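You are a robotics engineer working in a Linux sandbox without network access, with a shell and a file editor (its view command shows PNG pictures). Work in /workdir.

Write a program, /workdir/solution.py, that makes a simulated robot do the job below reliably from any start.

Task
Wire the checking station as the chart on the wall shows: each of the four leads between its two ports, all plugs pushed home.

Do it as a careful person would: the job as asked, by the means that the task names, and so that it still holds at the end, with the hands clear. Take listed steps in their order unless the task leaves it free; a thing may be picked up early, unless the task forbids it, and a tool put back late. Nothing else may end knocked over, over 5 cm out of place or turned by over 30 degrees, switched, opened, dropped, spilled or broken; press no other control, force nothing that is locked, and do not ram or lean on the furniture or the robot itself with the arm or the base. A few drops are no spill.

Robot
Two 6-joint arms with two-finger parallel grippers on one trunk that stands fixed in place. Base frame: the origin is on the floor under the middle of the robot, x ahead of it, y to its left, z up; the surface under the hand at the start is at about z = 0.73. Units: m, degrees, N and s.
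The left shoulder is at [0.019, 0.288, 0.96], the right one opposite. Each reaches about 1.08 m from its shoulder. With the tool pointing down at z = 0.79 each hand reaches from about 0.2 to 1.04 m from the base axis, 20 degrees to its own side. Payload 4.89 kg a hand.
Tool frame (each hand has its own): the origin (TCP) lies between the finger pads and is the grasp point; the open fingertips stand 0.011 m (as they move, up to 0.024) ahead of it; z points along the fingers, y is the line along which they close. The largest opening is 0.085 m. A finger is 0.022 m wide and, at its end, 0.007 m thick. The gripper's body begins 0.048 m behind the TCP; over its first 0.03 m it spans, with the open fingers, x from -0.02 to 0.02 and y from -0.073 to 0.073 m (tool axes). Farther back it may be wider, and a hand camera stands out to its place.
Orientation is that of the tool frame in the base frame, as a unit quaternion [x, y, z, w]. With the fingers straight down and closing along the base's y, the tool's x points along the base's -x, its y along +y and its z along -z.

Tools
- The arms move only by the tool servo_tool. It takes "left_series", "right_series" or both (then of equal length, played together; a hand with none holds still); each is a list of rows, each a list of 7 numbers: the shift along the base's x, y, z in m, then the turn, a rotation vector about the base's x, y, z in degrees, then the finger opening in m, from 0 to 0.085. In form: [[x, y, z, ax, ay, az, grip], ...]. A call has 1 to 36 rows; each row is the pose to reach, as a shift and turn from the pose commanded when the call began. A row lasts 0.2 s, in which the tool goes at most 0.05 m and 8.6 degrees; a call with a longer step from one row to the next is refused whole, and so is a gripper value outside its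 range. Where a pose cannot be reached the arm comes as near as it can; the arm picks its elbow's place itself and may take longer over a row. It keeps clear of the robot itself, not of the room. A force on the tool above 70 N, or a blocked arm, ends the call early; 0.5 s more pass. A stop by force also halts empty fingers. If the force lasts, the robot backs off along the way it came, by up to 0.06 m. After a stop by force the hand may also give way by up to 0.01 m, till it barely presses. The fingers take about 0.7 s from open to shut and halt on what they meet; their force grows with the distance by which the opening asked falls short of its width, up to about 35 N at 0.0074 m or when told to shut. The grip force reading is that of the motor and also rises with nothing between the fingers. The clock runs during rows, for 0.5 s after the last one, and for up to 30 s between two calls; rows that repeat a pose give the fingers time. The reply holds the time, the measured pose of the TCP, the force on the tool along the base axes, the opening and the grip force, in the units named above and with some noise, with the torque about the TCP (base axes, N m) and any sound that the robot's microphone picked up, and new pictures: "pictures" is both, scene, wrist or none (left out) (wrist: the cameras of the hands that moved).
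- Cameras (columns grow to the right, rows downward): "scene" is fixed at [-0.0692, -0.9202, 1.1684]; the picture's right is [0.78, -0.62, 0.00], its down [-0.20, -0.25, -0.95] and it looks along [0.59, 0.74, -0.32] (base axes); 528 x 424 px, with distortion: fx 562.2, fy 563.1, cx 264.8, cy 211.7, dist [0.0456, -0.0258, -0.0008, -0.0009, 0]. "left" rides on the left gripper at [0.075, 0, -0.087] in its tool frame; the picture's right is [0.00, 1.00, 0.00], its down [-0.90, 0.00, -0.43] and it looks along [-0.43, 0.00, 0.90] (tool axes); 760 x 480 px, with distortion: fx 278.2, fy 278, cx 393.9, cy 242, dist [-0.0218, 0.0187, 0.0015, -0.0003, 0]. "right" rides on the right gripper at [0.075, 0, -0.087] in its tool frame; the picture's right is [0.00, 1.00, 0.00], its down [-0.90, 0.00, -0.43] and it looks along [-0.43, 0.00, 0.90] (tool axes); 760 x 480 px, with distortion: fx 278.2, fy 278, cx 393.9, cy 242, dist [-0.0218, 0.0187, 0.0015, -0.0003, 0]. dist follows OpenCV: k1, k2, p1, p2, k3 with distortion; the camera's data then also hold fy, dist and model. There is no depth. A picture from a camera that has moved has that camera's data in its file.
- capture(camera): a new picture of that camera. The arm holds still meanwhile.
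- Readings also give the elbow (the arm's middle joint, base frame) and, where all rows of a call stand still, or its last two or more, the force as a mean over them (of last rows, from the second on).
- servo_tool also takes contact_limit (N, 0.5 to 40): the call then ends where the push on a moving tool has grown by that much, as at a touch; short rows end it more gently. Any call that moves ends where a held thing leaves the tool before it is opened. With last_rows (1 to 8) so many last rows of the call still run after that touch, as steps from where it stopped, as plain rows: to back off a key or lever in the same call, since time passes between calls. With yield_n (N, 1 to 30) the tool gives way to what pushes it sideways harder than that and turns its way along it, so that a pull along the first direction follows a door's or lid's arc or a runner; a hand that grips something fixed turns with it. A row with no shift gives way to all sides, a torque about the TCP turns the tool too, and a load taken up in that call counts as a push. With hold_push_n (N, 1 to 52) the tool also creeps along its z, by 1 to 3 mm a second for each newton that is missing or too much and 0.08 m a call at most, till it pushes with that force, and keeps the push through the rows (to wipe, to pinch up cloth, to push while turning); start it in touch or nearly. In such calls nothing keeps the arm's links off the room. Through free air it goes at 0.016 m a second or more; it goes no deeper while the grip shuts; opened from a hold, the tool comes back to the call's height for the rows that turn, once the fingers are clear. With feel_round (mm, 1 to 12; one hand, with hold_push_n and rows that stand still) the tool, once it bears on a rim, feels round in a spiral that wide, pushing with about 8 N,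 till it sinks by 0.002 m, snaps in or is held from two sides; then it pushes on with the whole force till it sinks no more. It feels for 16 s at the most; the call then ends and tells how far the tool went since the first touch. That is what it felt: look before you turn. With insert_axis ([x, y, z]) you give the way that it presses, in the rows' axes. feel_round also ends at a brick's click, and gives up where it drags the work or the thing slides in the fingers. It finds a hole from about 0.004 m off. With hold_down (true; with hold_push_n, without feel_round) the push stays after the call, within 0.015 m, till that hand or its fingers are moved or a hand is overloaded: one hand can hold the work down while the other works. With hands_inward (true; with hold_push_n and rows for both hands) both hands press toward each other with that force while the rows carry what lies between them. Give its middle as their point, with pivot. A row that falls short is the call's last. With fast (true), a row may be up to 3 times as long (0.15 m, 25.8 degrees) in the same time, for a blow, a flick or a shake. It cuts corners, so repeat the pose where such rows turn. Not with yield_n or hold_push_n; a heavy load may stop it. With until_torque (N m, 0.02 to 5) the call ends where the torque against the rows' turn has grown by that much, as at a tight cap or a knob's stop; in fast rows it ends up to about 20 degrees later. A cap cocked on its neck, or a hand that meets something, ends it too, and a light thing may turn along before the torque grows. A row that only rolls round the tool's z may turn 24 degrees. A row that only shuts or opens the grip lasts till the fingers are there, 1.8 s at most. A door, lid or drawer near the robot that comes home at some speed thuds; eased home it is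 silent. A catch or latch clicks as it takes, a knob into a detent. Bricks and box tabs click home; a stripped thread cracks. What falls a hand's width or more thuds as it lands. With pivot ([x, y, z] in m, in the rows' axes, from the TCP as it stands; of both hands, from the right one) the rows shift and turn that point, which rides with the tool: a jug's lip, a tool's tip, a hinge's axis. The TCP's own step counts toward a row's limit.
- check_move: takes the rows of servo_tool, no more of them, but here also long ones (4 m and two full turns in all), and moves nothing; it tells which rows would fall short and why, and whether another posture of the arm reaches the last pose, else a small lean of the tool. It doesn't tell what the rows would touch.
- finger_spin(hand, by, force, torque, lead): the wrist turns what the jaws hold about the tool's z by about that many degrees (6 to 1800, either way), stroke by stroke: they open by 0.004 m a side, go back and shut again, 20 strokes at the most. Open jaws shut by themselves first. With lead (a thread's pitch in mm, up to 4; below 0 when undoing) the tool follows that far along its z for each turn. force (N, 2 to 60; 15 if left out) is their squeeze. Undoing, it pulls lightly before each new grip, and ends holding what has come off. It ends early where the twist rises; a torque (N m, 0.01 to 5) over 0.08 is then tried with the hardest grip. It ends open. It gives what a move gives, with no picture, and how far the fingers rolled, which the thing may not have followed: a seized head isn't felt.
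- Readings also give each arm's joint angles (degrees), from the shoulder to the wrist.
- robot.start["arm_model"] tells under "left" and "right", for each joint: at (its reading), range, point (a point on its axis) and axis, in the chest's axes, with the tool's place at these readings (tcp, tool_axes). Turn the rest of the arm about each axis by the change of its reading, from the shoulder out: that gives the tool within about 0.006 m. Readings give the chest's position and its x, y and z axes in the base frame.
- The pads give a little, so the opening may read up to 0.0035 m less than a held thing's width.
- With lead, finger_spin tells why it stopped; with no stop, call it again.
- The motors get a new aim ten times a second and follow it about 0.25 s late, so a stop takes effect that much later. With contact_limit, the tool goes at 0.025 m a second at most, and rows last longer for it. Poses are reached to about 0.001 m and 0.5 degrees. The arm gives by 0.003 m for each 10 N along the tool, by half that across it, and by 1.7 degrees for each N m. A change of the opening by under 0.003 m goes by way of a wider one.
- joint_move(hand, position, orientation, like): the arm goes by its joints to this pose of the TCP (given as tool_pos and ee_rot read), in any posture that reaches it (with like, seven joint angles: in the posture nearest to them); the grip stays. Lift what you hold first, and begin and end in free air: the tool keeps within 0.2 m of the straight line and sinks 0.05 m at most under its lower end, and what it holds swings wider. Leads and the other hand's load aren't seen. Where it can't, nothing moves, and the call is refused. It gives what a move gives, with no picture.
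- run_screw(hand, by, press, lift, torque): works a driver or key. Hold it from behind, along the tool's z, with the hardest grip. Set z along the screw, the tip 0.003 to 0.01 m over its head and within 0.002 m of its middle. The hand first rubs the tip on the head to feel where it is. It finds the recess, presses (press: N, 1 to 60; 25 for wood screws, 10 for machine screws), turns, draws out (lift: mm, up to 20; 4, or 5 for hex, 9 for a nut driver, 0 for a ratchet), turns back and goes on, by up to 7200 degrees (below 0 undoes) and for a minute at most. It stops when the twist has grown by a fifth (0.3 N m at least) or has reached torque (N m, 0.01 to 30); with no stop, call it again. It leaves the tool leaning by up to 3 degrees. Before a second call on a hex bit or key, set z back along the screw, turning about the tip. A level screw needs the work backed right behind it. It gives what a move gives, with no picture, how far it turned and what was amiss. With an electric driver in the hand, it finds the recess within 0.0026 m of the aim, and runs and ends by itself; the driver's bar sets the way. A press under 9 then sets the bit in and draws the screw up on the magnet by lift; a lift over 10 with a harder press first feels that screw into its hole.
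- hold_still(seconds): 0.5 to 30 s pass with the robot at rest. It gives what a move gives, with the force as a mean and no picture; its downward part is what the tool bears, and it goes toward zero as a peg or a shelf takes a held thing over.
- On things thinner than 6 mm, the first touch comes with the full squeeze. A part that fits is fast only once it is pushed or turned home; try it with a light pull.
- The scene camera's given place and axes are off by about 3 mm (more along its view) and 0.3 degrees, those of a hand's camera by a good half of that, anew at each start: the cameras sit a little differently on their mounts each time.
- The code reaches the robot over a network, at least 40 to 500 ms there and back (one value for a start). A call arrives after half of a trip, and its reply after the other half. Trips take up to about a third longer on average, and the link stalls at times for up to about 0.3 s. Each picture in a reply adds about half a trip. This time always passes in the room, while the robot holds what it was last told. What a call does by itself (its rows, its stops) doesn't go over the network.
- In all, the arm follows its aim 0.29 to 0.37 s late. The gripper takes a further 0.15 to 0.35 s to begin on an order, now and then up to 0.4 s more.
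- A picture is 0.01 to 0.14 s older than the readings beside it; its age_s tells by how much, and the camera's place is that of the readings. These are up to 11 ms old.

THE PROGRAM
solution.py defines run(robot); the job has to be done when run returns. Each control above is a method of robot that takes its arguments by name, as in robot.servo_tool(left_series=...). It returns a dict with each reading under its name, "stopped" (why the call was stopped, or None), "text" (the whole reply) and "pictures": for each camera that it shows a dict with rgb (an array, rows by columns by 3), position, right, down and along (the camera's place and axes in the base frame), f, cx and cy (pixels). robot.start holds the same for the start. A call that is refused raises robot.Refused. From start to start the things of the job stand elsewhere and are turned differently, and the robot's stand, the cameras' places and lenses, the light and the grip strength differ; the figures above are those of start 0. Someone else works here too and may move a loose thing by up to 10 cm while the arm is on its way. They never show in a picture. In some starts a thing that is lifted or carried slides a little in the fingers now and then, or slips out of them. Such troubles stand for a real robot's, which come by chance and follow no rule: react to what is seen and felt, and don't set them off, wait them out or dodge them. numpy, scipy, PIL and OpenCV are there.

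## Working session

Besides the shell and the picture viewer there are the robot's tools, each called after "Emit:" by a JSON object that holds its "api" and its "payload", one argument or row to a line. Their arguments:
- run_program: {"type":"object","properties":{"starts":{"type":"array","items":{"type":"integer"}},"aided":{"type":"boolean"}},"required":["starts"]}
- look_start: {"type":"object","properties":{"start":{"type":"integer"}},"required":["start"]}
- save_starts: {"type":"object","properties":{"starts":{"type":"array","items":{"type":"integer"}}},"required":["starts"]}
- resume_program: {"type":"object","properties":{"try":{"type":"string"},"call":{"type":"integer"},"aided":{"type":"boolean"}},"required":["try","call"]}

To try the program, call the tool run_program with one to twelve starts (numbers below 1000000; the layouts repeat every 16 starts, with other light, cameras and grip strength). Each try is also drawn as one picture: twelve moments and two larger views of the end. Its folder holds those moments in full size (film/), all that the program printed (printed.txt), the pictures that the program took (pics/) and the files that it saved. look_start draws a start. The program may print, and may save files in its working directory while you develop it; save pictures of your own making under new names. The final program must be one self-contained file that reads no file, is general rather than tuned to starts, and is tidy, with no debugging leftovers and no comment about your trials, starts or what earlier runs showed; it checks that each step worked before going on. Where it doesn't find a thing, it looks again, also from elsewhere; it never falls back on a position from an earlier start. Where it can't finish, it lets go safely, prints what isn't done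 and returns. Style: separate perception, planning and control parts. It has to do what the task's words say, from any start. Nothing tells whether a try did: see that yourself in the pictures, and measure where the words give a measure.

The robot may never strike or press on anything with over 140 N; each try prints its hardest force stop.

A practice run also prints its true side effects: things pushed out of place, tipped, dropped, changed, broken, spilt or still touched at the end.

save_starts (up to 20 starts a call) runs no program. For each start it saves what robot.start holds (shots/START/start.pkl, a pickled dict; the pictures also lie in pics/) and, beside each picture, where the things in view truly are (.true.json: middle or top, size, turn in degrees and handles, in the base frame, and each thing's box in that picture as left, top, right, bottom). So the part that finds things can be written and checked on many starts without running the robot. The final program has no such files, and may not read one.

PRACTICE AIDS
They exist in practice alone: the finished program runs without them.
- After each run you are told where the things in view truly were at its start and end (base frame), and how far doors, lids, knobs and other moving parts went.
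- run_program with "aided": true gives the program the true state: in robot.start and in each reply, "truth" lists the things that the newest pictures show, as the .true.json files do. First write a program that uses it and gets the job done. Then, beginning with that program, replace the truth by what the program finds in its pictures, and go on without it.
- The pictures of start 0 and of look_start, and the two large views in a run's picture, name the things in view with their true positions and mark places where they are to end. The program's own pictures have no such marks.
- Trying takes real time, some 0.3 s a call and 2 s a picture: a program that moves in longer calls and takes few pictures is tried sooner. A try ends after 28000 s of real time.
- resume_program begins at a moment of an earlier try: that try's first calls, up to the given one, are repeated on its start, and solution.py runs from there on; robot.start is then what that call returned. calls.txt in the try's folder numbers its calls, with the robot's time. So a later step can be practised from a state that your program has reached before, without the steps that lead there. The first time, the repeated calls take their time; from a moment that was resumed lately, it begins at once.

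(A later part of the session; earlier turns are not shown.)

```bash
cd /workdir; cat src/c_planning.py
```

```text
# ======================================================================================================
# Planning
# ======================================================================================================

LEAN = 25.0            # a hand that holds a plug leans back by this much, to clear the tall devices
FINGER_REACH = 0.024   # how far the nearly shut fingers reach past the TCP
FINGER_HALF = 0.011    # half a finger's width
GRIP_AHEAD = 0.0115    # how far ahead of the TCP the middle of a gripped plug's body lies
TRAVEL_HEIGHT = 0.088  # a TCP this high carries fingers and plug over the seated plugs and their cables
HIGH = 0.295           # a TCP this high is over everything on the bench
NARROW = 0.02          # the fingers' opening on the way and round a cable
TOW_LIFT = np.array([0.0, 0.0, 0.015])
NOWHERE = np.zeros((0, 2))

# Ways to pinch a cable, the surest first: the fingers' yaw against the cable, their lean and their opening.
PINCH_STYLES = ((0, 0, NARROW), (0, 12, NARROW), (35, 0, 0.032), (-35, 0, 0.032), (35, 12, 0.032), (-35, 12, 0.032))


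def tip_depth(lean):
    """How far the lowest corner of the leaning fingers is below the TCP."""
    return FINGER_REACH * np.cos(np.radians(lean)) + FINGER_HALF * np.sin(np.radians(lean))


GRIP_HEIGHT = tip_depth(LEAN) + 0.0015


def at_height(pose, height):
    return np.array([pose[0], pose[1], height, *pose[3:]])


def grasp_pose(plug_pose):
    x, y, _ = plug_pose[:3] - heading(plug_pose[3]) * GRIP_AHEAD
    return np.array([x, y, GRIP_HEIGHT, wrapped(plug_pose[3]), LEAN, 0.0])


def plugging_pose(port, lead, gap, grip_height=GRIP_HEIGHT):
    """The hand's pose that puts this far before the port the body of a plug that it gripped at this height."""
    return np.array([*(port + [-HALF_BODY - gap - GRIP_AHEAD, 0.0, grip_height - KIND[lead].height / 2]), 0, LEAN, 0])


def viewing_pose(target, distance, bearing, elevation, roll=0.0):
    """The hand's pose that points its camera at the target."""
    sight = attitude([0, 0, 0, bearing, -elevation, 0])
    axes = sight @ attitude([0, 0, 0, 0, 0, roll]) @ attitude([0, 0, 0, 0, 90 - CAMERA_PITCH, 0])
    return pose_from(target - sight[:, 0] * distance - axes @ TOOL_DOWN @ CAMERA_PLACE, axes)


def lookout_pose(along, out=-0.085):
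    """A pose from which the camera sees the bench from its edge to the devices."""
    return np.array([out, along, HIGH, 0.0, -7.0, 0.0])


def checking_pose(along):
    """A pose from which the camera looks straight down on the seated plugs, the fingers away from the devices."""
    pose = np.array([-BODY_END, along, 0.225, 140.0, -15.0, 0.0])
    return shifted(pose, -tool_axes(pose) @ CAMERA_PLACE)


def between(waypoints, shift=0.02, turn=7.0):
    """Poses along straight legs through the waypoints, the first one left out."""
    poses = []
    for start, end in zip(waypoints, waypoints[1:]):
        leg = end - start
        count = int(np.ceil(max(np.linalg.norm(leg[:3]) / shift, np.abs(leg[3:]).sum() / turn, 1)))
        poses += [start + leg * k / count for k in range(1, count + 1)]
    return np.array(poses)


@lru_cache
def hand_shape(opening):
    """Points on the outside of the hand and its camera in the tool frame."""
    half = opening / 2
    z, half_x, half_y = np.array([
        (-0.09, 0.02, 0.064), (-0.065, 0.02, 0.066), (-0.048, 0.02, half + 0.045), (-0.024, 0.018, half + 0.033),
        (-0.01, 0.012, half + 0.016), (0.01, FINGER_HALF, half + 0.014), (FINGER_REACH, FINGER_HALF, half + 0.007),
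    ]).T
    rim = [(x, y) for x in (-1, 1) for y in np.linspace(-1, 1, 9)] + [(0, -1), (0, 1)]
    points = [(x * np.interp(level, z, half_x), y * np.interp(level, z, half_y), level)
              for level in np.linspace(z[0], z[-1], 16) for x, y in rim]
    points += [(0.04 * np.cos(angle), 0.04 * np.sin(angle), level)
               for level in np.linspace(-0.2, -0.088, 7) for angle in np.linspace(0, 2 * np.pi, 16, endpoint=False)]
    for x0, x1 in ((-0.06, -0.04), (0.062, 0.096)):     # the block on one side, the camera on the other
        points += [(x, y, level) for x in (x0, x1) for y in (-0.018, 0, 0.018) for level in (-0.115, -0.097, -0.079)]
    return np.array(points)


def distance_to(boxes, points):
    nearest = np.inf
    for box in boxes:
        outside = points - np.clip(points, box[0::2], box[1::2])
        nearest = np.minimum(nearest, np.einsum("...i,...i", outside, outside))
    return np.sqrt(nearest)


def distance_to_rod(start, end, points):
    rod = end - start
    part = np.clip(((points - start) * rod).sum(axis=-1) / (rod * rod).sum(axis=-1), 0.0, 1.0)
    return np.linalg.norm(points - start - part[..., None] * rod, axis=-1)


class Arm:
    """One arm's kinematics in a frame, from the robot's own model of it."""

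    def __init__(self, hand, reading, frame):
        model, self.frame = reading["arm_model"][hand], frame
        chest = np.array(reading["chest axes"], float) @ frame.axes
        origin = frame.local(reading["chest position"])
        joints = [k for k, axis in enumerate(model["axis"]) if any(axis)]
        self.axes = np.array(model["axis"], float)[joints] @ chest
        self.axes /= np.linalg.norm(self.axes, axis=1, keepdims=True)
        self.points = np.array(model["point"], float)[joints] @ chest + origin
        self.rest = np.radians(np.array(model["at"], float)[joints])
        self.limits = np.radians(np.array(model["range"], float)[joints])
        self.tcp = np.array(model["tcp"], float) @ chest + origin
        self.tool = (np.array(model["tool_axes"], float) @ chest).T
        self.parked = np.array([*frame.local(PARKED[hand]), 0.0, 0.0, 0.0])
        self.parked_joints = self.chain(self.solve(self.parked[None])[0])[2][0]

    def chain(self, angles):
        """For rows of joint angles: the TCP, the tool's axes, and each joint's point and axis."""
        turn, shift = np.tile(np.eye(3), (len(angles), 1, 1)), np.zeros((len(angles), 3))
        points, axes = [], []
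        for k in range(len(self.axes)):
            axes.append(turn @ self.axes[k])
            points.append(turn @ self.points[k] + shift)
            joint = Rotation.from_rotvec(axes[-1] * (angles[:, k:k + 1] - self.rest[k])).as_matrix()
            turn = joint @ turn
            shift = np.einsum("nij,nj->ni", joint, shift - points[-1]) + points[-1]
        return turn @ self.tcp + shift, turn @ self.tool, np.stack(points, axis=1), np.stack(axes, axis=1)

    def solve(self, poses):
        """Joint angles for the poses in the arm's present kind of posture, and which poses they reach."""
        goal = tool_axes(poses)
        angles = np.tile(self.rest, (len(poses), 1))
        angles[:, -1] += np.radians(poses[:, 3]) * np.sign(self.axes[-1, 2])
        for _ in range(25):
            tcp, tool, points, axes = self.chain(angles)
            error = np.hstack([poses[:, :3] - tcp,
                               0.3 * Rotation.from_matrix(goal @ tool.transpose(0, 2, 1)).as_rotvec()])
            miss = np.linalg.norm(error, axis=1)
            if miss.max() < 3e-4:
                break
            jacobian = np.concatenate([np.cross(axes, tcp[:, None] - points), 0.3 * axes], axis=2)
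            normal = jacobian @ jacobian.transpose(0, 2, 1) + 2e-4 * np.eye(6)
            step = np.linalg.solve(normal, jacobian @ error[..., None])[..., 0]
            angles += step / np.maximum(np.abs(step).max(axis=1, keepdims=True) / 0.35, 1.0)
        spare = np.radians([3, 3, 2, 3, 3, 4])
        within = (angles > self.limits[:, 0] + spare) & (angles < self.limits[:, 1] - spare)
        bent = (angles[:, 2] > np.radians(18)) & (np.abs(np.sin(angles[:, 4])) > 0.25)
        return angles, (miss < 1e-3) & within.all(axis=1) & bent

    def is_free(self, angles, other):
        """Whether the links keep off the bench, the devices, the wall, the robot itself and its parked other arm."""
        tcp, tool, joints, _ = self.chain(angles)
        shoulder, elbow, first, second = (joints[:, k, None] for k in (1, 2, 3, 4))
        hand = tcp[:, None] + np.array([[0, 0, -0.03], [0, 0, -0.09], CAMERA_PLACE]) @ tool.transpose(0, 2, 1)
        third = tcp[:, None] - 0.242 * tool[:, None, :, 2]
        forearm = first + (elbow - first) * np.array([0.15, 0.3, 0.5, 0.75, 1.0])[:, None]
        balls = np.hstack([hand, first, second, third, (first + second) / 2, (second + third) / 2, forearm])
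        radii = np.array([0.04, 0.05, 0.025, 0.062, 0.062, 0.062, 0.045, 0.045, 0.05, 0.05, 0.05, 0.05, 0.06])
        room = np.minimum(distance_to(np.vstack([DEVICES, WALL]), balls), balls[..., 2] - 0.05) - radii
        column = self.points[0], self.points[0] - [0.0, 0.0, 0.3]
        own = np.minimum(distance_to_rod(shoulder, elbow, balls), distance_to_rod(*column, balls)) - radii
        trunk = distance_to(TRUNK, self.frame.base(balls)) - radii
        idle = np.min([distance_to_rod(*other.parked_joints[k:k + 2], balls) for k in range(5)], axis=0) - radii
        return ((room[:, 3:].min(axis=1) > 0.006) & (own[:, :8].min(axis=1) > 0.083)
                & (trunk[:, :8].min(axis=1) > 0.0) & (idle.min(axis=1) > 0.09))


class Workspace:
    """What stands on the bench, and the ways by which the hands get round it."""

    def __init__(self, arms, ports):
        self.arms, self.ports = arms, ports
        self.seated = set()     # ports that hold their plugs

    def free_ports(self, lead):
        return [port for port in CHART[lead] if port not in self.seated]

    def fixtures(self):
        """Boxes round the devices and the seated plugs."""
        plugs = []
        for port in self.seated:
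            y, z = self.ports[port][1:]
            half = KIND[LEAD_OF[port]].width / 2
            plugs.append([-HALF_BODY - SLEEVE_END, 0.0, y - half, y + half, z - 0.0065, z + 0.0065])
        return np.vstack([DEVICES, *plugs])

    def hand_clearance(self, poses, opening):
        """For each pose, the hand's distance from the fixtures and the wall (0 where it is in the bench)."""
        points = poses[:, None, :3] + hand_shape(round(opening, 3)) @ tool_axes(poses).transpose(0, 2, 1)
        clearance = distance_to(np.vstack([self.fixtures(), WALL]), points).min(axis=1)
        return np.where(points[..., 2].min(axis=1) < -0.002, 0.0, clearance)

    def reaches(self, hand, poses):
        """Which poses the arm reaches with its links clear of everything."""
        angles, reached = self.arms[hand].solve(poses)
        return reached & self.arms[hand].is_free(angles, self.arms[other_hand(hand)])

    def passable(self, hand, waypoints, opening, margin=0.004):
        poses = between(waypoints)
        return self.hand_clearance(poses, opening).min() >= margin and self.reaches(hand, poses).all()

    def route(self, hand, start, goal, opening, heights=(0.0, 0.13, 0.2, HIGH)):
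        """Waypoints from the start to the goal that touch nothing, the lowest and most direct; else None."""
        ends = sorted((goal + [0, 0, 0, turn, 0, 0] for turn in (-360, 0, 360)), key=lambda end: abs(end[3] - start[3]))
        ends = [end for end in ends if abs(end[3]) < 270 and self.reaches(hand, end[None])[0]]
        margin = np.clip(0.9 * self.hand_clearance(np.array([start, goal]), opening).min(), 0.001, 0.012)
        for end in ends:
            for height in heights:
                up, over = at_height(start, max(start[2], height)), at_height(end, max(end[2], height))
                middle = (up + over) / 2
                for vias in ([], *([np.array([x, *middle[1:]])] for x in (-0.11, -0.06, -0.16)),
                             *([np.array([x, *up[1:]]), np.array([x, *over[1:]])] for x in (-0.11, -0.16)),
                             [np.array([*middle[:4], 0.0, 0.0])]):
                    waypoints = [start, up, *vias, over, end]
                    waypoints = [start] + [b for a, b in zip(waypoints, waypoints[1:]) if np.abs(b - a).max() > 1e-9]
                    if len(waypoints) == 1 or self.passable(hand, waypoints, opening, margin):
                        return waypoints[1:] or [end]
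        return None

    def hands_for(self, along):
        """Both hands, first the one on whose side this place along the row lies."""
        return sorted(HANDS, key=lambda hand: abs(self.arms[hand].points[0, 1] - along))

    def carrier(self, plug_pose, lead, port, opening):
        """The hand that can take a plug from this pose to the port; else None."""
        grasp = grasp_pose(plug_pose)
        above, gap = at_height(grasp, TRAVEL_HEIGHT), KIND[lead].pin + 0.012
        front, home = plugging_pose(self.ports[port], lead, gap), plugging_pose(self.ports[port], lead, 0.0)
        for hand in self.hands_for((plug_pose[1] + self.ports[port][1]) / 2):
            for turn in (0.0, -360.0 * np.sign(grasp[3])):
                there = np.array([grasp, above]) + [0, 0, 0, turn, 0, 0]
                if (self.reaches(hand, np.vstack([there, front, home])).all()
                        and self.route(hand, there[1], at_height(front, TRAVEL_HEIGHT), opening, (0.0, 0.13))):
                    return hand
        return None

    def loop_of(self, lead):
        """Points all over the place that a lead takes up once both its plugs are in."""
        left, right = (self.ports[port][1] for port in CHART[lead])
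        depth = HALF_BODY + SLEEVE_END + 0.87 * np.sqrt(CABLE_LENGTH ** 2 - (left - right) ** 2) / 2
        out, across = np.mgrid[0:1:30j, -1:1:31j]
        points = np.stack([-out * depth, (left + right + across * (left - right)) / 2], axis=-1)
        return points[out ** 3 + across ** 2 <= 1]


class Layout:
    """The leads as a survey found them."""

    def __init__(self, loose, seated):
        self.loose, self.seated = loose, seated
        self.courses = {}       # points along each lead, its plugs included
        for plug in loose + seated:
            body = plug.pose[:2] + np.linspace(-SLEEVE_END, 0.02, 12)[:, None] * heading(plug.pose[3])[:2]
            self.courses[plug.lead] = np.vstack([self.courses.get(plug.lead, NOWHERE), body, plug.cable])

    def loose_of(self, lead):
        """A lead's loose plugs from left to right."""
        return sorted((plug for plug in self.loose if plug.lead == lead), key=lambda plug: -plug.pose[1])

    def partner(self, plug):
        """The loose plug at the other end of this plug's cable, or None."""
        return next((other for other in self.loose_of(plug.lead) if other is not plug), None)

    def anchor(self, lead):
        """Where the lead's cable leaves a plug that is in its port, or None."""
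        return next((plug.pose[:2] - [SLEEVE_END, 0.0] for plug in self.seated if plug.lead == lead), None)

    def besides(self, lead):
        """Points along all the other leads."""
        return np.vstack([NOWHERE, *(course for other, course in self.courses.items() if other != lead)])

    def lies_outside(self, lead, other):
        """Whether the other lead runs between this one and the devices."""
        outer, inner = self.courses[lead], self.courses[other]
        shared = min(outer[:, 1].max(), inner[:, 1].max()) - max(outer[:, 1].min(), inner[:, 1].min())
        return shared > 0.1 and inner[:, 0].mean() > outer[:, 0].mean()


def distance_from(obstacle, points):
    """Each point's distance from the nearest point of the obstacle, up to 0.1."""
    return np.minimum(cKDTree(obstacle).query(points, distance_upper_bound=0.1)[0], 0.1)


def trailed(plug_pose, length, goals):
    """Where a plug comes to lie when its cable, pinched this far from it, is drawn to each goal; how far it goes."""
    sleeve = plug_pose[:2] - heading(plug_pose[3])[:2] * SLEEVE_END
    lines = sleeve - goals
    drawn = np.maximum(np.linalg.norm(lines, axis=1) - 0.95 * length, 0.0)
    askew = np.radians(wrapped(plug_pose[3] - yaw_of(lines)))
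    yaws = yaw_of(lines) + np.degrees(2 * np.arctan(np.tan(askew / 2) * np.exp(-drawn / 0.035)))
    poses = np.tile(plug_pose, (len(goals), 1))
    poses[:, :2] = sleeve + (heading(yaws) * SLEEVE_END - heading(yaw_of(lines)) * drawn[:, None])[:, :2]
    poses[:, 3] = wrapped(yaws)
    return poses, drawn


Pick = namedtuple("Pick", "hand plug port opening cost")
Pinch = namedtuple("Pinch", "length toward_plug poses opening doubt")
TowOption = namedtuple("TowOption", "pinch goal turn effort drawn pose far_pose course")
Tow = namedtuple("Tow", "hand lead pinch goal opening")


class Planner:
    """Chooses the next step. The leads are done one by one, each after the others are out of its way."""

    MOST_TIDYING = 3    # tows of one lead that only serve to keep the leads apart

    def __init__(self, space):
        self.space = space
        self.layout = None
        self.missed = []        # poses of plugs at which a grip failed
        self.towed = []         # poses to which cables were drawn
        self.tidied = []        # the lead of each tow that made room
        self.fussy = True       # whether the fingers must have bare bench to come down on

    # ---- taking a plug to its port -------------------------------------------------------------------

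    def is_bare(self, bench, layer, place, yaw, along, across):
        """Whether a layer of the map shows nothing in two strips on both sides of a place on the bench."""
        a, b = np.meshgrid(np.arange(along[0], along[1], 0.0015), np.arange(across[0], across[1], 0.0015))
        worst = 0.0
        for side in (-1, 1):
            spots = place[:2] + a[..., None] * heading(yaw)[:2] + side * b[..., None] * heading(yaw + 90)[:2]
            worst = max(worst, np.sort(bench.read(layer, spots).ravel())[-12:].mean())
        return worst < 0.58 or not self.fussy

    def opening_for(self, plug):
        """The widest opening at which the fingers come down beside the plug on nothing; else None."""
        outline = np.zeros(plug.map.seen.shape, np.uint8)
        for points in plug_outline(plug.lead)[1:]:
            plug.map.fill(outline, plug.pose[:3] + points @ attitude(plug.pose).T)
        own = ndimage.distance_transform_edt(outline == 0) * plug.map.cell < 0.0045
        layer = np.where(own, plug.map.others(plug.lead) * (outline > 0), plug.map.occupied)
        grasp, half = grasp_pose(plug.pose), KIND[plug.lead].width / 2
        for play in (0.006, 0.004):
            opening = 2 * (half + play)
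            descent = np.array([grasp, at_height(grasp, 0.05), at_height(grasp, TRAVEL_HEIGHT)])
            if self.space.hand_clearance(descent, opening).min() > 0.004 and self.is_bare(
                    plug.map, layer, plug.pose, plug.pose[3], (-0.018, 0.01), (0.0, half + play + 0.009)):
                return opening
        return None

    def ports_for(self, lead):
        """The lead's loose plugs, each with its port: the left plug goes to the left port."""
        plugs, ports = self.layout.loose_of(lead), self.space.free_ports(lead)
        if len(plugs) < len(ports) and plugs[0].pose[1] < plugs[0].cable[-1][1]:
            ports = ports[1:]
        return list(zip(plugs, ports))

    def pick(self, plug, port):
        """How to plug this plug in, with a cost for how much that disturbs the lead's other plug; else None."""
        misses = sum(np.linalg.norm(old[:2] - plug.pose[:2]) < 0.012 for old in self.missed)
        on_bench = plug.quality > 0 and plug.pose[0] > BENCH[0]
        opening = on_bench and (misses < 2 or not self.fussy) and self.opening_for(plug)
        hand = opening and self.space.carrier(plug.pose, plug.lead, port, opening)
        if not hand:
            return None
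        cost, partner = 0.3 * misses, self.layout.partner(plug)
        if partner:
            stretch = np.linalg.norm(partner.pose[:2] - self.space.ports[port][:2]) - 0.32
            cost += max(3.0 * stretch, -stretch * (1.0 + 3.0 * ramp(BENCH[0] - partner.pose[0], -0.1, -0.04)))
        return Pick(hand, plug, port, opening, cost)

    # ---- drawing a cable along the bench -------------------------------------------------------------

    def pinches(self, plug, longest):
        """Up to ten places on a plug's cable, no farther from it than this, where the fingers can pinch it."""
        cable, bench, others = plug.cable, plug.map, plug.map.others(plug.lead)
        found = []
        for k in range(4, min(len(cable) - 4, int(longest / TRACE_STEP)), 2):
            yaw = yaw_of(cable[k - 3] - cable[k + 3])
            bend = wrapped(yaw_of(cable[k + 3] - cable[k]) - yaw_of(cable[k] - cable[k - 3]))
            if not (abs(bend) < 35 and self.is_bare(bench, bench.occupied, cable[k], yaw, (-0.014, 0.014), (0.008, 0.02))
                    and self.is_bare(bench, others, cable[k], yaw, (-0.014, 0.014), (0.0, 0.008))):
                continue
            for rank, (askew, lean, opening) in enumerate(PINCH_STYLES):
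                poses = np.array([[*cable[k], tip_depth(lean) + 0.0008, hand_yaw, lean, 0.0] for hand_yaw in
                                  sorted(wrapped(yaw + askew + np.array([0.0, 180.0])), key=abs)])
                poses = poses[self.space.hand_clearance(poses, opening) > 0.0045]
                if len(poses):
                    found.append(Pinch(k * TRACE_STEP, yaw, poses, opening, 0.06 * rank))
                    break
        return [found[k] for k in np.unique(np.linspace(0, len(found) - 1, min(len(found), 10)).astype(int))]

    def awkwardness(self, lead, poses):
        """For each pose that a plug might come to, how far it would be from lying handy (0 is best)."""
        grasps = np.array([grasp_pose(pose) for pose in poses])
        reached = np.any([self.space.reaches(hand, grasps) for hand in HANDS], axis=0)
        tips = poses[:, :3] + heading(poses[:, 3]) * 0.03
        return (1.0 - ramp(self.space.hand_clearance(grasps, 0.025), 0.0, 0.03)
                + 0.5 - 0.5 * ramp(distance_to(DEVICES, tips), 0.0, 0.05)
                + 0.7 - 0.7 * ramp(distance_from(self.layout.besides(lead), poses[:, :2]), 0.015, 0.045)
                + 2.0 * ramp(BENCH[0] - poses[:, 0], -0.07, -0.02) + 1.0 * ~reached)

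    def crowding(self, lead, courses, keep_out):
        """For each course that a lead might take, how much it gets in the way of other leads and a place to keep."""
        near = 1.0 - ramp(distance_from(self.layout.besides(lead), courses), 0.008, 0.035)
        inside = 1.0 - ramp(distance_from(keep_out, courses), 0.008, 0.04)
        return near.max(axis=-1) + 2.0 * inside.max(axis=-1) + 4.0 * (near + inside).mean(axis=-1)

    def tow_options(self, plug):
        """All tows of a plug's cable that end on the bench and do not draw it taut against a seated plug."""
        anchor, partner = self.layout.anchor(plug.lead), self.layout.partner(plug)
        ways = heading(np.arange(0.0, 360.0, 22.5))[:, :2]
        shifts = np.vstack([ways * distance for distance in (0.04, 0.07, 0.1, 0.13, 0.16, 0.2, 0.24)])
        options = []
        for pinch in self.pinches(plug, CABLE_LENGTH - (0.0 if anchor is None else 0.14)):
            goals, rest = pinch.poses[0, :2] + shifts, CABLE_LENGTH - pinch.length
            poses, drawn = trailed(plug.pose, pinch.length, goals)
            far_poses = trailed(partner.pose, rest, goals)[0] if partner else [None] * len(goals)
            far_ends = far_poses[:, :2] if partner else [plug.cable[-1] if anchor is None else anchor] * len(goals)
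            turns = wrapped(yaw_of(poses[:, :2] - goals) - pinch.toward_plug) * (1 - ramp(pinch.length, 0.05, 0.11))
            efforts = pinch.doubt + 2.0 * np.linalg.norm(shifts, axis=1) + 0.004 * np.abs(turns)
            allowed = ((goals > [BENCH[0] + 0.02, BENCH[2] + 0.08]) & (goals < [-0.06, BENCH[3] - 0.08])).all(axis=1)
            if anchor is not None:      # a cable that is left too slack springs back
                slack = rest - np.linalg.norm(goals - anchor, axis=1)
                efforts += 4.0 * np.maximum(slack - 0.065, 0.0)
                allowed &= slack > 0.04
            for old in self.towed:
                efforts += 0.5 * (np.linalg.norm(goals - old[:2], axis=1) < 0.03)
            for k in np.flatnonzero(allowed):
                course = np.vstack([np.linspace(goals[k], end, 24) for end in (poses[k, :2], far_ends[k])])
                options.append(TowOption(pinch, goals[k], turns[k], efforts[k], drawn[k], poses[k], far_poses[k], course))
        return options

    def tow(self, plug, keep_out=None):
        """How to draw a lead by its cable: clear of a place, or else till this plug lies handy. None if it cannot be."""
        lead, options = plug.lead, self.tow_options(plug)
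        if not options:
            return None
        place = NOWHERE if keep_out is None else keep_out
        costs = self.crowding(lead, np.array([option.course for option in options]), place)
        if keep_out is None:
            useful = np.array([option.drawn > 0.025 for option in options])
            costs += [option.pinch.length for option in options]
        else:
            useful = costs < self.crowding(lead, self.layout.courses[lead], place) - 0.5
        options = [option for option, use in zip(options, useful) if use]
        if not options:
            return None
        costs = costs[useful] + [option.effort for option in options]
        costs += self.awkwardness(lead, np.array([option.pose for option in options]))
        if self.layout.partner(plug):
            costs += 0.7 * self.awkwardness(lead, np.array([option.far_pose for option in options]))
        return next(filter(None, (self.feasible_tow(lead, options[k]) for k in np.argsort(costs)[:60])), None)

    def feasible_tow(self, lead, option):
        """The hand and the poses that carry out an option; else None."""
        for hand in self.space.hands_for(option.goal[1]):
            for start in option.pinch.poses:
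                end = np.array([*option.goal, start[2], start[3] + option.turn, *start[4:]])
                waypoints = [at_height(start, TRAVEL_HEIGHT), start, shifted(start, TOW_LIFT), shifted(end, TOW_LIFT),
                             end, at_height(end, TRAVEL_HEIGHT)]
                if self.space.passable(hand, waypoints, option.pinch.opening):
                    return Tow(hand, lead, start, end, option.pinch.opening)
        return None

    # ---- the order of the work -----------------------------------------------------------------------

    def in_the_way(self, lead):
        """The loose leads that this one would come to cover or that cross it, the outermost first."""
        layout, loop = self.layout, self.space.loop_of(lead)
        place = loop if layout.anchor(lead) is not None else np.vstack([loop, layout.courses[lead]])
        others = [other for other in CHART if other != lead and layout.loose_of(other)
                  and distance_from(place, layout.courses[other]).min() < 0.01]
        return sorted(others, key=lambda other: layout.courses[other][:, 0].mean())

    def bother(self, lead):
        """Least for a lead that is begun, then for one that has few others in its way and lies near the devices."""
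        if self.layout.anchor(lead) is not None:
            return -1.0
        tows = sum(1 + 3 * self.layout.lies_outside(lead, other) for other in self.in_the_way(lead))
        return tows - self.layout.courses[lead][:, 0].mean()

    def make_room(self, lead):
        """A tow that gets another lead out of this one's way, or this one out from under the others; else None."""
        layout = self.layout
        chores = [(other, self.space.loop_of(lead)) for other in self.in_the_way(lead)]
        if layout.anchor(lead) is None and distance_from(layout.besides(lead), layout.courses[lead]).min() < 0.005:
            chores.append((lead, NOWHERE))
        for other, keep_out in chores:
            plug = max(layout.loose_of(other), key=lambda end: (len(end.cable), end.quality))
            tow = self.tidied.count(other) < self.MOST_TIDYING and self.tow(plug, keep_out)
            if tow:
                self.tidied.append(other)
                return tow
        return None

    def work_on(self, lead):
        """A Pick of one of the lead's plugs, or a Tow. A plug too near the devices is drawn out first."""
        pairs = self.ports_for(lead)
        picks = [self.pick(plug, port) for plug, port in pairs]
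        awkward = sorted((plug for (plug, _), pick in zip(pairs, picks) if not pick), key=lambda plug: -plug.pose[0])
        if any(picks):
            awkward = [plug for plug in awkward
                       if self.space.hand_clearance(grasp_pose(plug.pose)[None], 0.021)[0] <= 0.004]
        for plug in awkward:
            tow = self.tow(plug)
            if tow:
                return tow
        return min(filter(None, picks), key=lambda pick: pick.cost, default=None)

    def next_step(self, layout):
        """A Pick or a Tow, or None. Only if nothing else is left, the fingers may come down close to other things."""
        self.layout = layout
        leads = sorted((lead for lead in CHART if layout.loose_of(lead)), key=self.bother)
        for fussy in (True, False):
            self.fussy = fussy
            for lead in leads:
                step = (fussy and self.make_room(lead)) or self.work_on(lead)
                if step:
                    return step
        return None
```

```bash
cd /workdir; cat src/d_control.py
```

```text
# ======================================================================================================
# Control
# ======================================================================================================

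class Setback(Exception):
    """A step did not work out; the hands have to let go and look again."""


class Hands:
    """Moves the hands through poses given in a frame, and keeps the robot's last reply."""

    def __init__(self, robot):
        self.robot = robot
        self.reading = robot.start
        self.frame = Frame()
        self.mounts = {hand: np.zeros(6) for hand in HANDS}
        self.grip = {hand: NARROW for hand in HANDS}
        self.yaw = {hand: 0.0 for hand in HANDS}
        self.snapped = False

    def pose(self, hand):
        """The measured pose; its yaw runs on past a half turn as the wrist does."""
        axes = self.frame.axes.T @ Rotation.from_quat(self.reading[hand + "_ee_rot"]).as_matrix()
        pose = pose_from(self.frame.local(self.reading[hand + "_tool_pos"]), axes @ TOOL_DOWN)
        pose[3] = self.yaw[hand] = self.yaw[hand] + wrapped(pose[3] - self.yaw[hand])
        return pose

    def width(self, hand):
        return self.reading[hand + "_width"]

    def force(self, hand):
        return np.array(self.reading.get(hand + "_mean force", self.reading[hand + "_wrist_force"])) @ self.frame.axes

    def servo(self, hand, rows, **options):
        rows = [[*map(float, row), float(self.grip[hand])] for row in rows]
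        self.reading = self.robot.servo_tool(**{hand + "_series": rows}, **options)
        self.snapped |= "snap" in str(self.reading.get("heard", ""))
        return self.reading["stopped"]

    def follow(self, hand, poses, **options):
        start = self.pose(hand)
        turns = Rotation.from_matrix(attitude(poses) @ attitude(start).T).as_rotvec(degrees=True)
        rows = list(np.hstack([(poses[:, :3] - start[:3]) @ self.frame.axes.T, turns @ self.frame.axes.T]))
        return self.servo(hand, rows + rows[-1:], **options)

    def move(self, hand, waypoints, stride=0.04, **options):
        """Go through the waypoints. Returns why the robot stopped early, or None."""
        poses = np.vstack([self.pose(hand), between([self.pose(hand), *waypoints], stride)])
        for first in range(1, len(poses), 20):
            stopped = self.follow(hand, poses[first:first + 20], **options)
            if stopped:
                return stopped.split(";")[0]
            errors = np.abs(poses[:first + 20] - self.pose(hand)) @ [1, 1, 1, 0.002, 0.002, 0.002]
            if errors[-1] > 0.016 and "out of reach" in self.reading["text"]:
                back = poses[errors.argmin()::-1][:12]
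                self.follow(hand, between([self.pose(hand), *back], stride)[:30])
                return "the arm fell short"
        return None

    def must_move(self, hand, waypoints, stride=0.04, **options):
        stopped = self.move(hand, waypoints, stride, **options)
        if stopped:
            raise Setback(stopped)

    def settle(self, hand, pose):
        """Take out what is left of the error after a move."""
        for _ in range(3):
            error = self.pose(hand) - pose
            if np.linalg.norm(error[:3]) < 0.0005 and np.abs(error[3:]).max() < 0.6:
                break
            self.must_move(hand, [pose])

    def nudge(self, hand, shift, still=3):
        """Shift the commanded pose, which under load is not the measured one, and wait there."""
        return self.servo(hand, [[*(self.frame.axes @ shift), 0, 0, 0]] * (1 + still))

    def fingers(self, hand, opening):
        self.grip[hand] = opening
        self.nudge(hand, np.zeros(3), still=2)

    def look(self, hand):
        return View(self.robot.capture(camera=hand)["pictures"][hand], self.frame, self.mounts[hand])

    def feel_in(self, hand, radius, push):
        """Feel round on the plate for the hole, then push along the port's axis."""
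        return self.servo(hand, [[0] * 6] * 4, hold_push_n=push, feel_round=radius,
                          insert_axis=[float(v) for v in self.frame.axes[:, 0]])


class Job:
    """The wiring job, step by step."""

    BENCH_HEIGHT = 0.73
    LOOKOUTS = {"left": 0.59, "right": 0.10}
    TUG = 6.0           # N; a pull on a lead stays under the force that draws a plug out
    MOST_STEPS = 45

    def __init__(self, robot):
        self.hands = Hands(robot)
        self.space = self.planner = None
        self.hand = "right"     # the hand that moved last
        self.in_port = False    # whether the plug in its fingers sticks in a port
        self.firm = set()       # ports whose plugs did not give when pushed once more
        self.idle = 0           # surveys that showed nothing that could be done

    # ---- getting about -------------------------------------------------------------------------------

    def adopt(self, frame, ports):
        self.hands.frame = frame
        arms = {hand: Arm(hand, self.hands.robot.start, frame) for hand in HANDS}
        self.space = Workspace(arms, ports)
        self.planner = Planner(self.space)

    def go(self, hand, goal, opening=None, stride=0.04, heights=(0.0, 0.13, 0.2, HIGH), **options):
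        """Travel to a pose by a way that touches nothing; the fingers take the opening on the way."""
        start = self.hands.pose(hand)
        if opening is not None:
            self.hands.grip[hand] = opening
        waypoints = self.space.route(hand, start, goal, max(self.hands.grip[hand], NARROW), heights)
        if waypoints is None:
            raise Setback("no free way for the %s hand" % hand)
        self.hands.must_move(hand, waypoints, stride, **options)
        return waypoints[-1]

    def park(self, hand):
        goal = self.space.arms[hand].parked
        if np.linalg.norm(self.hands.pose(hand)[:3] - goal[:3]) > 0.02:
            self.go(hand, goal, NARROW)

    def engage(self, hand):
        """Make this hand the working one; the other gets out of its way."""
        self.hand = other_hand(hand)
        self.park(self.hand)
        self.hand = hand
        return hand

    # ---- finding the station -------------------------------------------------------------------------

    def find_station(self):
        """Find the count button from high over the bench; it tells roughly where the station stands."""
        hands = self.hands
        height = self.BENCH_HEIGHT + 0.33
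        hands.must_move("left", [at_height(hands.pose("left"), height), np.array([*PARKED["left"], 0, 0, 0])])
        for x, y, lean in ((0.47, -0.35, 25.0), (0.47, -0.15, 35.0), (0.42, -0.5, 10.0), (0.42, 0.05, 25.0)):
            hands.must_move("right", [at_height(hands.pose("right"), height), np.array([x, y, height, 0, lean, 0])])
            cap = find_button(hands.look("right"), self.BENCH_HEIGHT + BUTTON_CAP[2])
            if cap is not None:
                ports = {port: np.array([0.0, y, PORT_HEIGHT]) for port, y in PORT_ALONG.items()}
                self.adopt(Frame(cap - BUTTON_CAP), ports)
                return
        raise Setback("the station was not found")

    def sight_ports(self, hand, pose):
        """The ports' holes as seen from this pose; none if the hand cannot get there."""
        if self.space.hand_clearance(pose[None], NARROW)[0] < 0.014 or not self.space.reaches(hand, pose[None])[0]:
            return []
        try:
            self.go(hand, pose, NARROW)
        except Setback:
            return []
        view = self.hands.look(hand)
        pixels = {port: find_hole(view, place, LEAD_OF[port], 0.012) for port, place in self.space.ports.items()}
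        return [Sighting(hand, view.picture, port, pixel) for port, pixel in pixels.items() if pixel is not None]

    def measure_ports(self):
        """Look at the ports from several sides, which gives both their places and the cameras' mount errors."""
        sightings = []
        angles = [(0, 48, 0), (-30, 32, 20), (0, 24, 0), (30, 32, -20)]
        for round_, distance in enumerate((0.205, 0.2, 0.225)):
            for hand, along in (("right", 0.13), ("left", 0.47)):
                self.engage(hand)
                target = np.array([0.0, along + (0.0, 0.04, -0.03)[round_], PORT_HEIGHT])
                for pose in (viewing_pose(target, distance, *angle) for angle in angles):
                    sightings += self.sight_ports(hand, pose)
            if not sightings:
                continue
            station, ports, mounts, misses = fit_ports(sightings, self.hands.frame)
            sightings = [sighting for sighting, miss in zip(sightings, misses) if miss < 1.5]
            views = [{id(s.picture) for s in sightings if s.hand == hand} for hand in HANDS]
            if min(map(len, views)) >= 3 and {s.port for s in sightings} == set(PORT_ALONG):
                self.hands.mounts = mounts
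                self.adopt(station, ports)
                return
        raise Setback("not all ports were found")

    # ---- finding the plugs ---------------------------------------------------------------------------

    def bench_from(self, hand, pose):
        self.hand = hand
        self.go(hand, pose, NARROW)
        return BenchMap(self.hands.look(hand), self.space.fixtures())

    def surest(self, plugs):
        """One sighting of each loose plug: that which fits best and was seen most from above."""
        def merit(plug):
            return plug.quality + 0.004 * len(plug.cable) - abs(plug.pose[1] - plug.map.view.position[1])

        chosen = []
        for plug in sorted(plugs, key=merit, reverse=True):
            same = [other for other in chosen if other.lead == plug.lead]
            if len(same) < len(self.space.free_ports(plug.lead)) and all(
                    np.linalg.norm(other.pose[:2] - plug.pose[:2]) > 0.015 for other in same):
                chosen.append(plug)
        return chosen

    def layout_of(self, loose, benches):
        """The loose plugs, the seated ones, and for a plug that is unseen a stand-in where its cable leads."""
        def followed(lead, pose):
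            return max((bench.follow(lead, pose) for bench in benches), key=lambda plug: len(plug.cable))

        seated = [followed(LEAD_OF[port], np.array([-HALF_BODY, *self.space.ports[port][1:], 0.0, 0.0, 0.0]))
                  for port in PORT_ALONG if port in self.space.seated]
        known = [[plug for plug in loose + seated if plug.lead == lead] for lead in CHART]
        stand_ins = [far_end(followed(plugs[0].lead, plugs[0].pose)) for plugs in known if len(plugs) == 1]
        return Layout(loose + list(filter(None, stand_ins)), seated)

    def survey(self):
        """Find the leads from above, from more places if some plugs are missing."""
        leads = [lead for lead in CHART if self.space.free_ports(lead)]
        order = self.hand, other_hand(self.hand)
        benches = [self.bench_from(hand, lookout_pose(self.LOOKOUTS[hand])) for hand in order]
        plugs = [plug for bench in benches for lead in leads for plug in bench.plugs(lead)]
        for along, out in ((0.345, -0.03), (0.78, 0.04), (-0.08, 0.04)):
            if len(self.surest(plugs)) == len(PORT_ALONG) - len(self.space.seated):
                break
            hand = self.engage(self.space.hands_for(along)[0])
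            benches.append(self.bench_from(hand, lookout_pose(along, out)))
            plugs += [plug for lead in leads for plug in benches[-1].plugs(lead)]
            self.park(hand)
        return self.layout_of(self.surest(plugs), benches)

    # ---- handling a lead -----------------------------------------------------------------------------

    def lower(self, hand, pose):
        """Bring the fingertips down to the pose, or to just over what they meet on the way."""
        hands = self.hands
        hands.must_move(hand, [shifted(pose, [0, 0, 0.016])], 0.02)
        touched = hands.move(hand, [pose], 0.003, contact_limit=4)
        for _ in range(3):
            if not touched and hands.force(hand)[2] < 2.0:
                break
            touched = hands.nudge(hand, np.array([0.0, 0.0, 0.0012]))
        if hands.pose(hand)[2] > pose[2] + 0.0045:
            raise Setback("the fingers came down on something")

    def withdraw(self, hand, opening=NARROW):
        """Let go and lift the hand clear."""
        self.hands.fingers(hand, opening)
        self.hands.must_move(hand, [at_height(self.hands.pose(hand), TRAVEL_HEIGHT)], 0.02)

    def tow(self, tow):
        """Pinch a cable and draw it along the bench."""
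        hand, hands = tow.hand, self.hands
        self.planner.towed.append(tow.goal)
        above = self.go(hand, at_height(tow.pinch, TRAVEL_HEIGHT), tow.opening)
        wound = np.array([0, 0, 0, above[3] - tow.pinch[3], 0, 0])
        self.lower(hand, tow.pinch + wound)
        hands.fingers(hand, 0.0)
        if not 0.0015 < hands.width(hand) < 0.0055:
            raise Setback("the fingers did not close on the %s cable" % tow.lead)
        hands.must_move(hand, [shifted(tow.pinch + wound, TOW_LIFT), shifted(tow.goal + wound, TOW_LIFT),
                               shifted(tow.goal + wound, [0, 0, 0.007])], 0.005, contact_limit=self.TUG)
        self.withdraw(hand)

    def look_closely(self, hand, plug):
        """The plug as the hand's camera now sees it from close by."""
        x, y = plug.pose[:2]
        bounds = (x - 0.08, x + 0.08, y - 0.08, y + 0.08)
        bench = BenchMap(self.hands.look(hand), self.space.fixtures(), bounds, 0.0005)
        pose, quality = bench.fit_plug(plug.lead, plug.pose)
        if quality < 0.35 or np.linalg.norm(pose[:2] - plug.pose[:2]) > 0.015 or abs(pose[3] - plug.pose[3]) > 25:
            raise Setback("the %s plug is not where it was seen" % plug.lead)
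        return Plug(plug.lead, pose, quality, plug.cable, bench)

    def check_grip(self, hand, lead):
        if abs(self.hands.width(hand) - KIND[lead].width) > 0.002:
            raise Setback("the fingers do not hold the %s plug" % lead)

    def take(self, pick):
        """Grip a plug across its body and lift it. Returns the TCP's height as the fingers closed."""
        hand, hands = pick.hand, self.hands
        self.planner.missed.append(pick.plug.pose)
        above = self.go(hand, at_height(grasp_pose(pick.plug.pose), TRAVEL_HEIGHT - 0.012), pick.opening)
        grasp = grasp_pose(self.look_closely(hand, pick.plug).pose)
        grasp[3] = above[3] + wrapped(grasp[3] - above[3])
        self.lower(hand, grasp)
        hands.fingers(hand, 0.0)
        self.check_grip(hand, pick.plug.lead)
        height = hands.pose(hand)[2]
        hands.must_move(hand, [at_height(grasp, TRAVEL_HEIGHT)], 0.012, contact_limit=self.TUG)
        self.planner.missed.pop()
        return height

    def push(self, hand, distance):
        """Push the held plug along the ports' axis until it bears hard. Returns how far it went."""
        start = self.hands.pose(hand)
        self.hands.move(hand, [shifted(start, [distance + 0.011, 0.0, 0.0])], 0.002, contact_limit=17)
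        return self.hands.pose(hand)[0] - start[0]

    def press_home(self, hand, port, gap):
        """Grip squarely a plug that sticks in its port, and push it. Returns how far it went."""
        hands, lead = self.hands, LEAD_OF[port]
        pose = plugging_pose(self.space.ports[port], lead, gap)
        hands.must_move(hand, [pose], 0.004, contact_limit=self.TUG)
        hands.settle(hand, pose)
        hands.fingers(hand, 0.0)
        if hands.width(hand) < 0.008:
            self.space.seated.discard(port)
            raise Setback("no plug sticks in %s" % port)
        return self.push(hand, gap)

    def insert(self, hand, port, grip_height):
        """Carry the held plug to its port, push it home and let go."""
        hands, lead = self.hands, LEAD_OF[port]
        gap, opening = KIND[lead].pin + 0.01, KIND[lead].width + 0.012
        front = plugging_pose(self.space.ports[port], lead, gap, grip_height)
        self.go(hand, at_height(front, TRAVEL_HEIGHT), stride=0.015, heights=(0.0, 0.13), contact_limit=self.TUG)
        hands.must_move(hand, [front], 0.005, contact_limit=self.TUG)
        hands.settle(hand, front)
        self.check_grip(hand, lead)
        hands.snapped = False
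        self.push(hand, gap)
        square = hands.snapped and hands.pose(hand)[0] < -0.0215     # any nearer, the fingers touch the plate
        if not hands.snapped:
            self.check_grip(hand, lead)
            hands.feel_in(hand, 5, 16)
        if not hands.snapped:
            self.push(hand, 0.0)
        if not hands.snapped:
            hands.move(hand, [front], 0.005)
            raise Setback("the %s plug did not go into %s" % (lead, port))
        self.space.seated.add(port)
        self.in_port = True
        if not square:
            hands.fingers(hand, opening)
            self.press_home(hand, port, 0.001)
        self.withdraw(hand, opening)

    def recover(self, hand):
        """After a setback: put down what the hand carries, let go and get clear."""
        hands = self.hands
        pose = hands.pose(hand)
        if hands.grip[hand] == 0.0:
            if hands.width(hand) > 0.008 and pose[2] > 0.04 and not self.in_port:
                hands.move(hand, [np.array([min(pose[0], -0.11), *pose[1:]])], 0.005, contact_limit=self.TUG)
                hands.move(hand, [at_height(hands.pose(hand), GRIP_HEIGHT + 0.002)], 0.005, contact_limit=4)
            hands.fingers(hand, max(NARROW, hands.width(hand) + 0.01))
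        pose = hands.pose(hand)
        if pose[2] < 0.14:
            up = at_height(pose, max(pose[2], TRAVEL_HEIGHT))
            hands.move(hand, [up, np.array([min(up[0], -0.07), *up[1:]])], 0.005, contact_limit=15)

    # ---- the whole job -------------------------------------------------------------------------------

    def inspect(self):
        """Look down on each seated plug. Returns the ports whose plugs are not plainly home, with their gaps."""
        doubtful = {}
        for port, place in self.space.ports.items():
            if port in self.space.seated - self.firm:
                hand = self.engage(self.space.hands_for(place[1])[0])
                self.go(hand, checking_pose(place[1]), NARROW)
                misfit = plug_misfit(self.hands.look(hand), LEAD_OF[port], place)
                if misfit is None or np.abs(misfit).max() > 0.0015:
                    doubtful[port] = 0.002 if misfit is None else max(misfit[0], 0.0)
        return doubtful

    def try_plug(self, port, gap):
        """Push once more on a plug that is in doubt; it is firm if it does not give."""
        place, lead = self.space.ports[port], LEAD_OF[port]
        hand, opening = self.engage(self.space.hands_for(place[1])[0]), KIND[lead].width + 0.012
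        self.go(hand, at_height(plugging_pose(place, lead, gap), TRAVEL_HEIGHT), opening)
        self.in_port = True
        if self.press_home(hand, port, gap) < 0.0012:
            self.firm.add(port)
        self.withdraw(hand, opening)

    def advance(self):
        """Do the next step. Returns True when all plugs are in and checked."""
        self.in_port = False
        if len(self.space.seated) < len(PORT_ALONG):
            step = self.planner.next_step(self.survey())
            if step is not None:
                self.firm.clear()
                hand = self.engage(step.hand)
                if isinstance(step, Tow):
                    self.tow(step)
                else:
                    self.insert(hand, step.port, self.take(step))
                return False
            self.idle += 1
        doubtful = self.inspect()
        for port, gap in doubtful.items():
            self.try_plug(port, gap)
        return not doubtful and len(self.space.seated) == len(PORT_ALONG)

    def wire(self):
        """Returns whether the station is wired and checked."""
        self.find_station()
        self.measure_ports()
        for _ in range(self.MOST_STEPS):
            try:
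                if self.advance():
                    return True
            except (Setback, self.hands.robot.Refused) as setback:
                print("Setback:", setback)
                self.recover(self.hand)
            if self.idle >= 3:
                break
        return False

    def finish(self):
        """Leave both hands empty and clear of the work."""
        if self.space:
            for hand in (self.hand, other_hand(self.hand)):
                self.recover(hand)
                self.park(hand)


def run(robot):
    job, wired = Job(robot), False
    try:
        try:
            wired = job.wire()
        finally:
            job.finish()
    except (Setback, robot.Refused) as setback:
        print("Stopped:", setback)
    empty = [port for port in PORT_ALONG if not job.space or port not in job.space.seated]
    if wired:
        print("All four leads are plugged in and checked.")
    elif empty:
        print("Not done: no plug in " + ", ".join(empty))
    else:
        print("Not done: the plugs are in, but not all were seen or felt to be home.")
```

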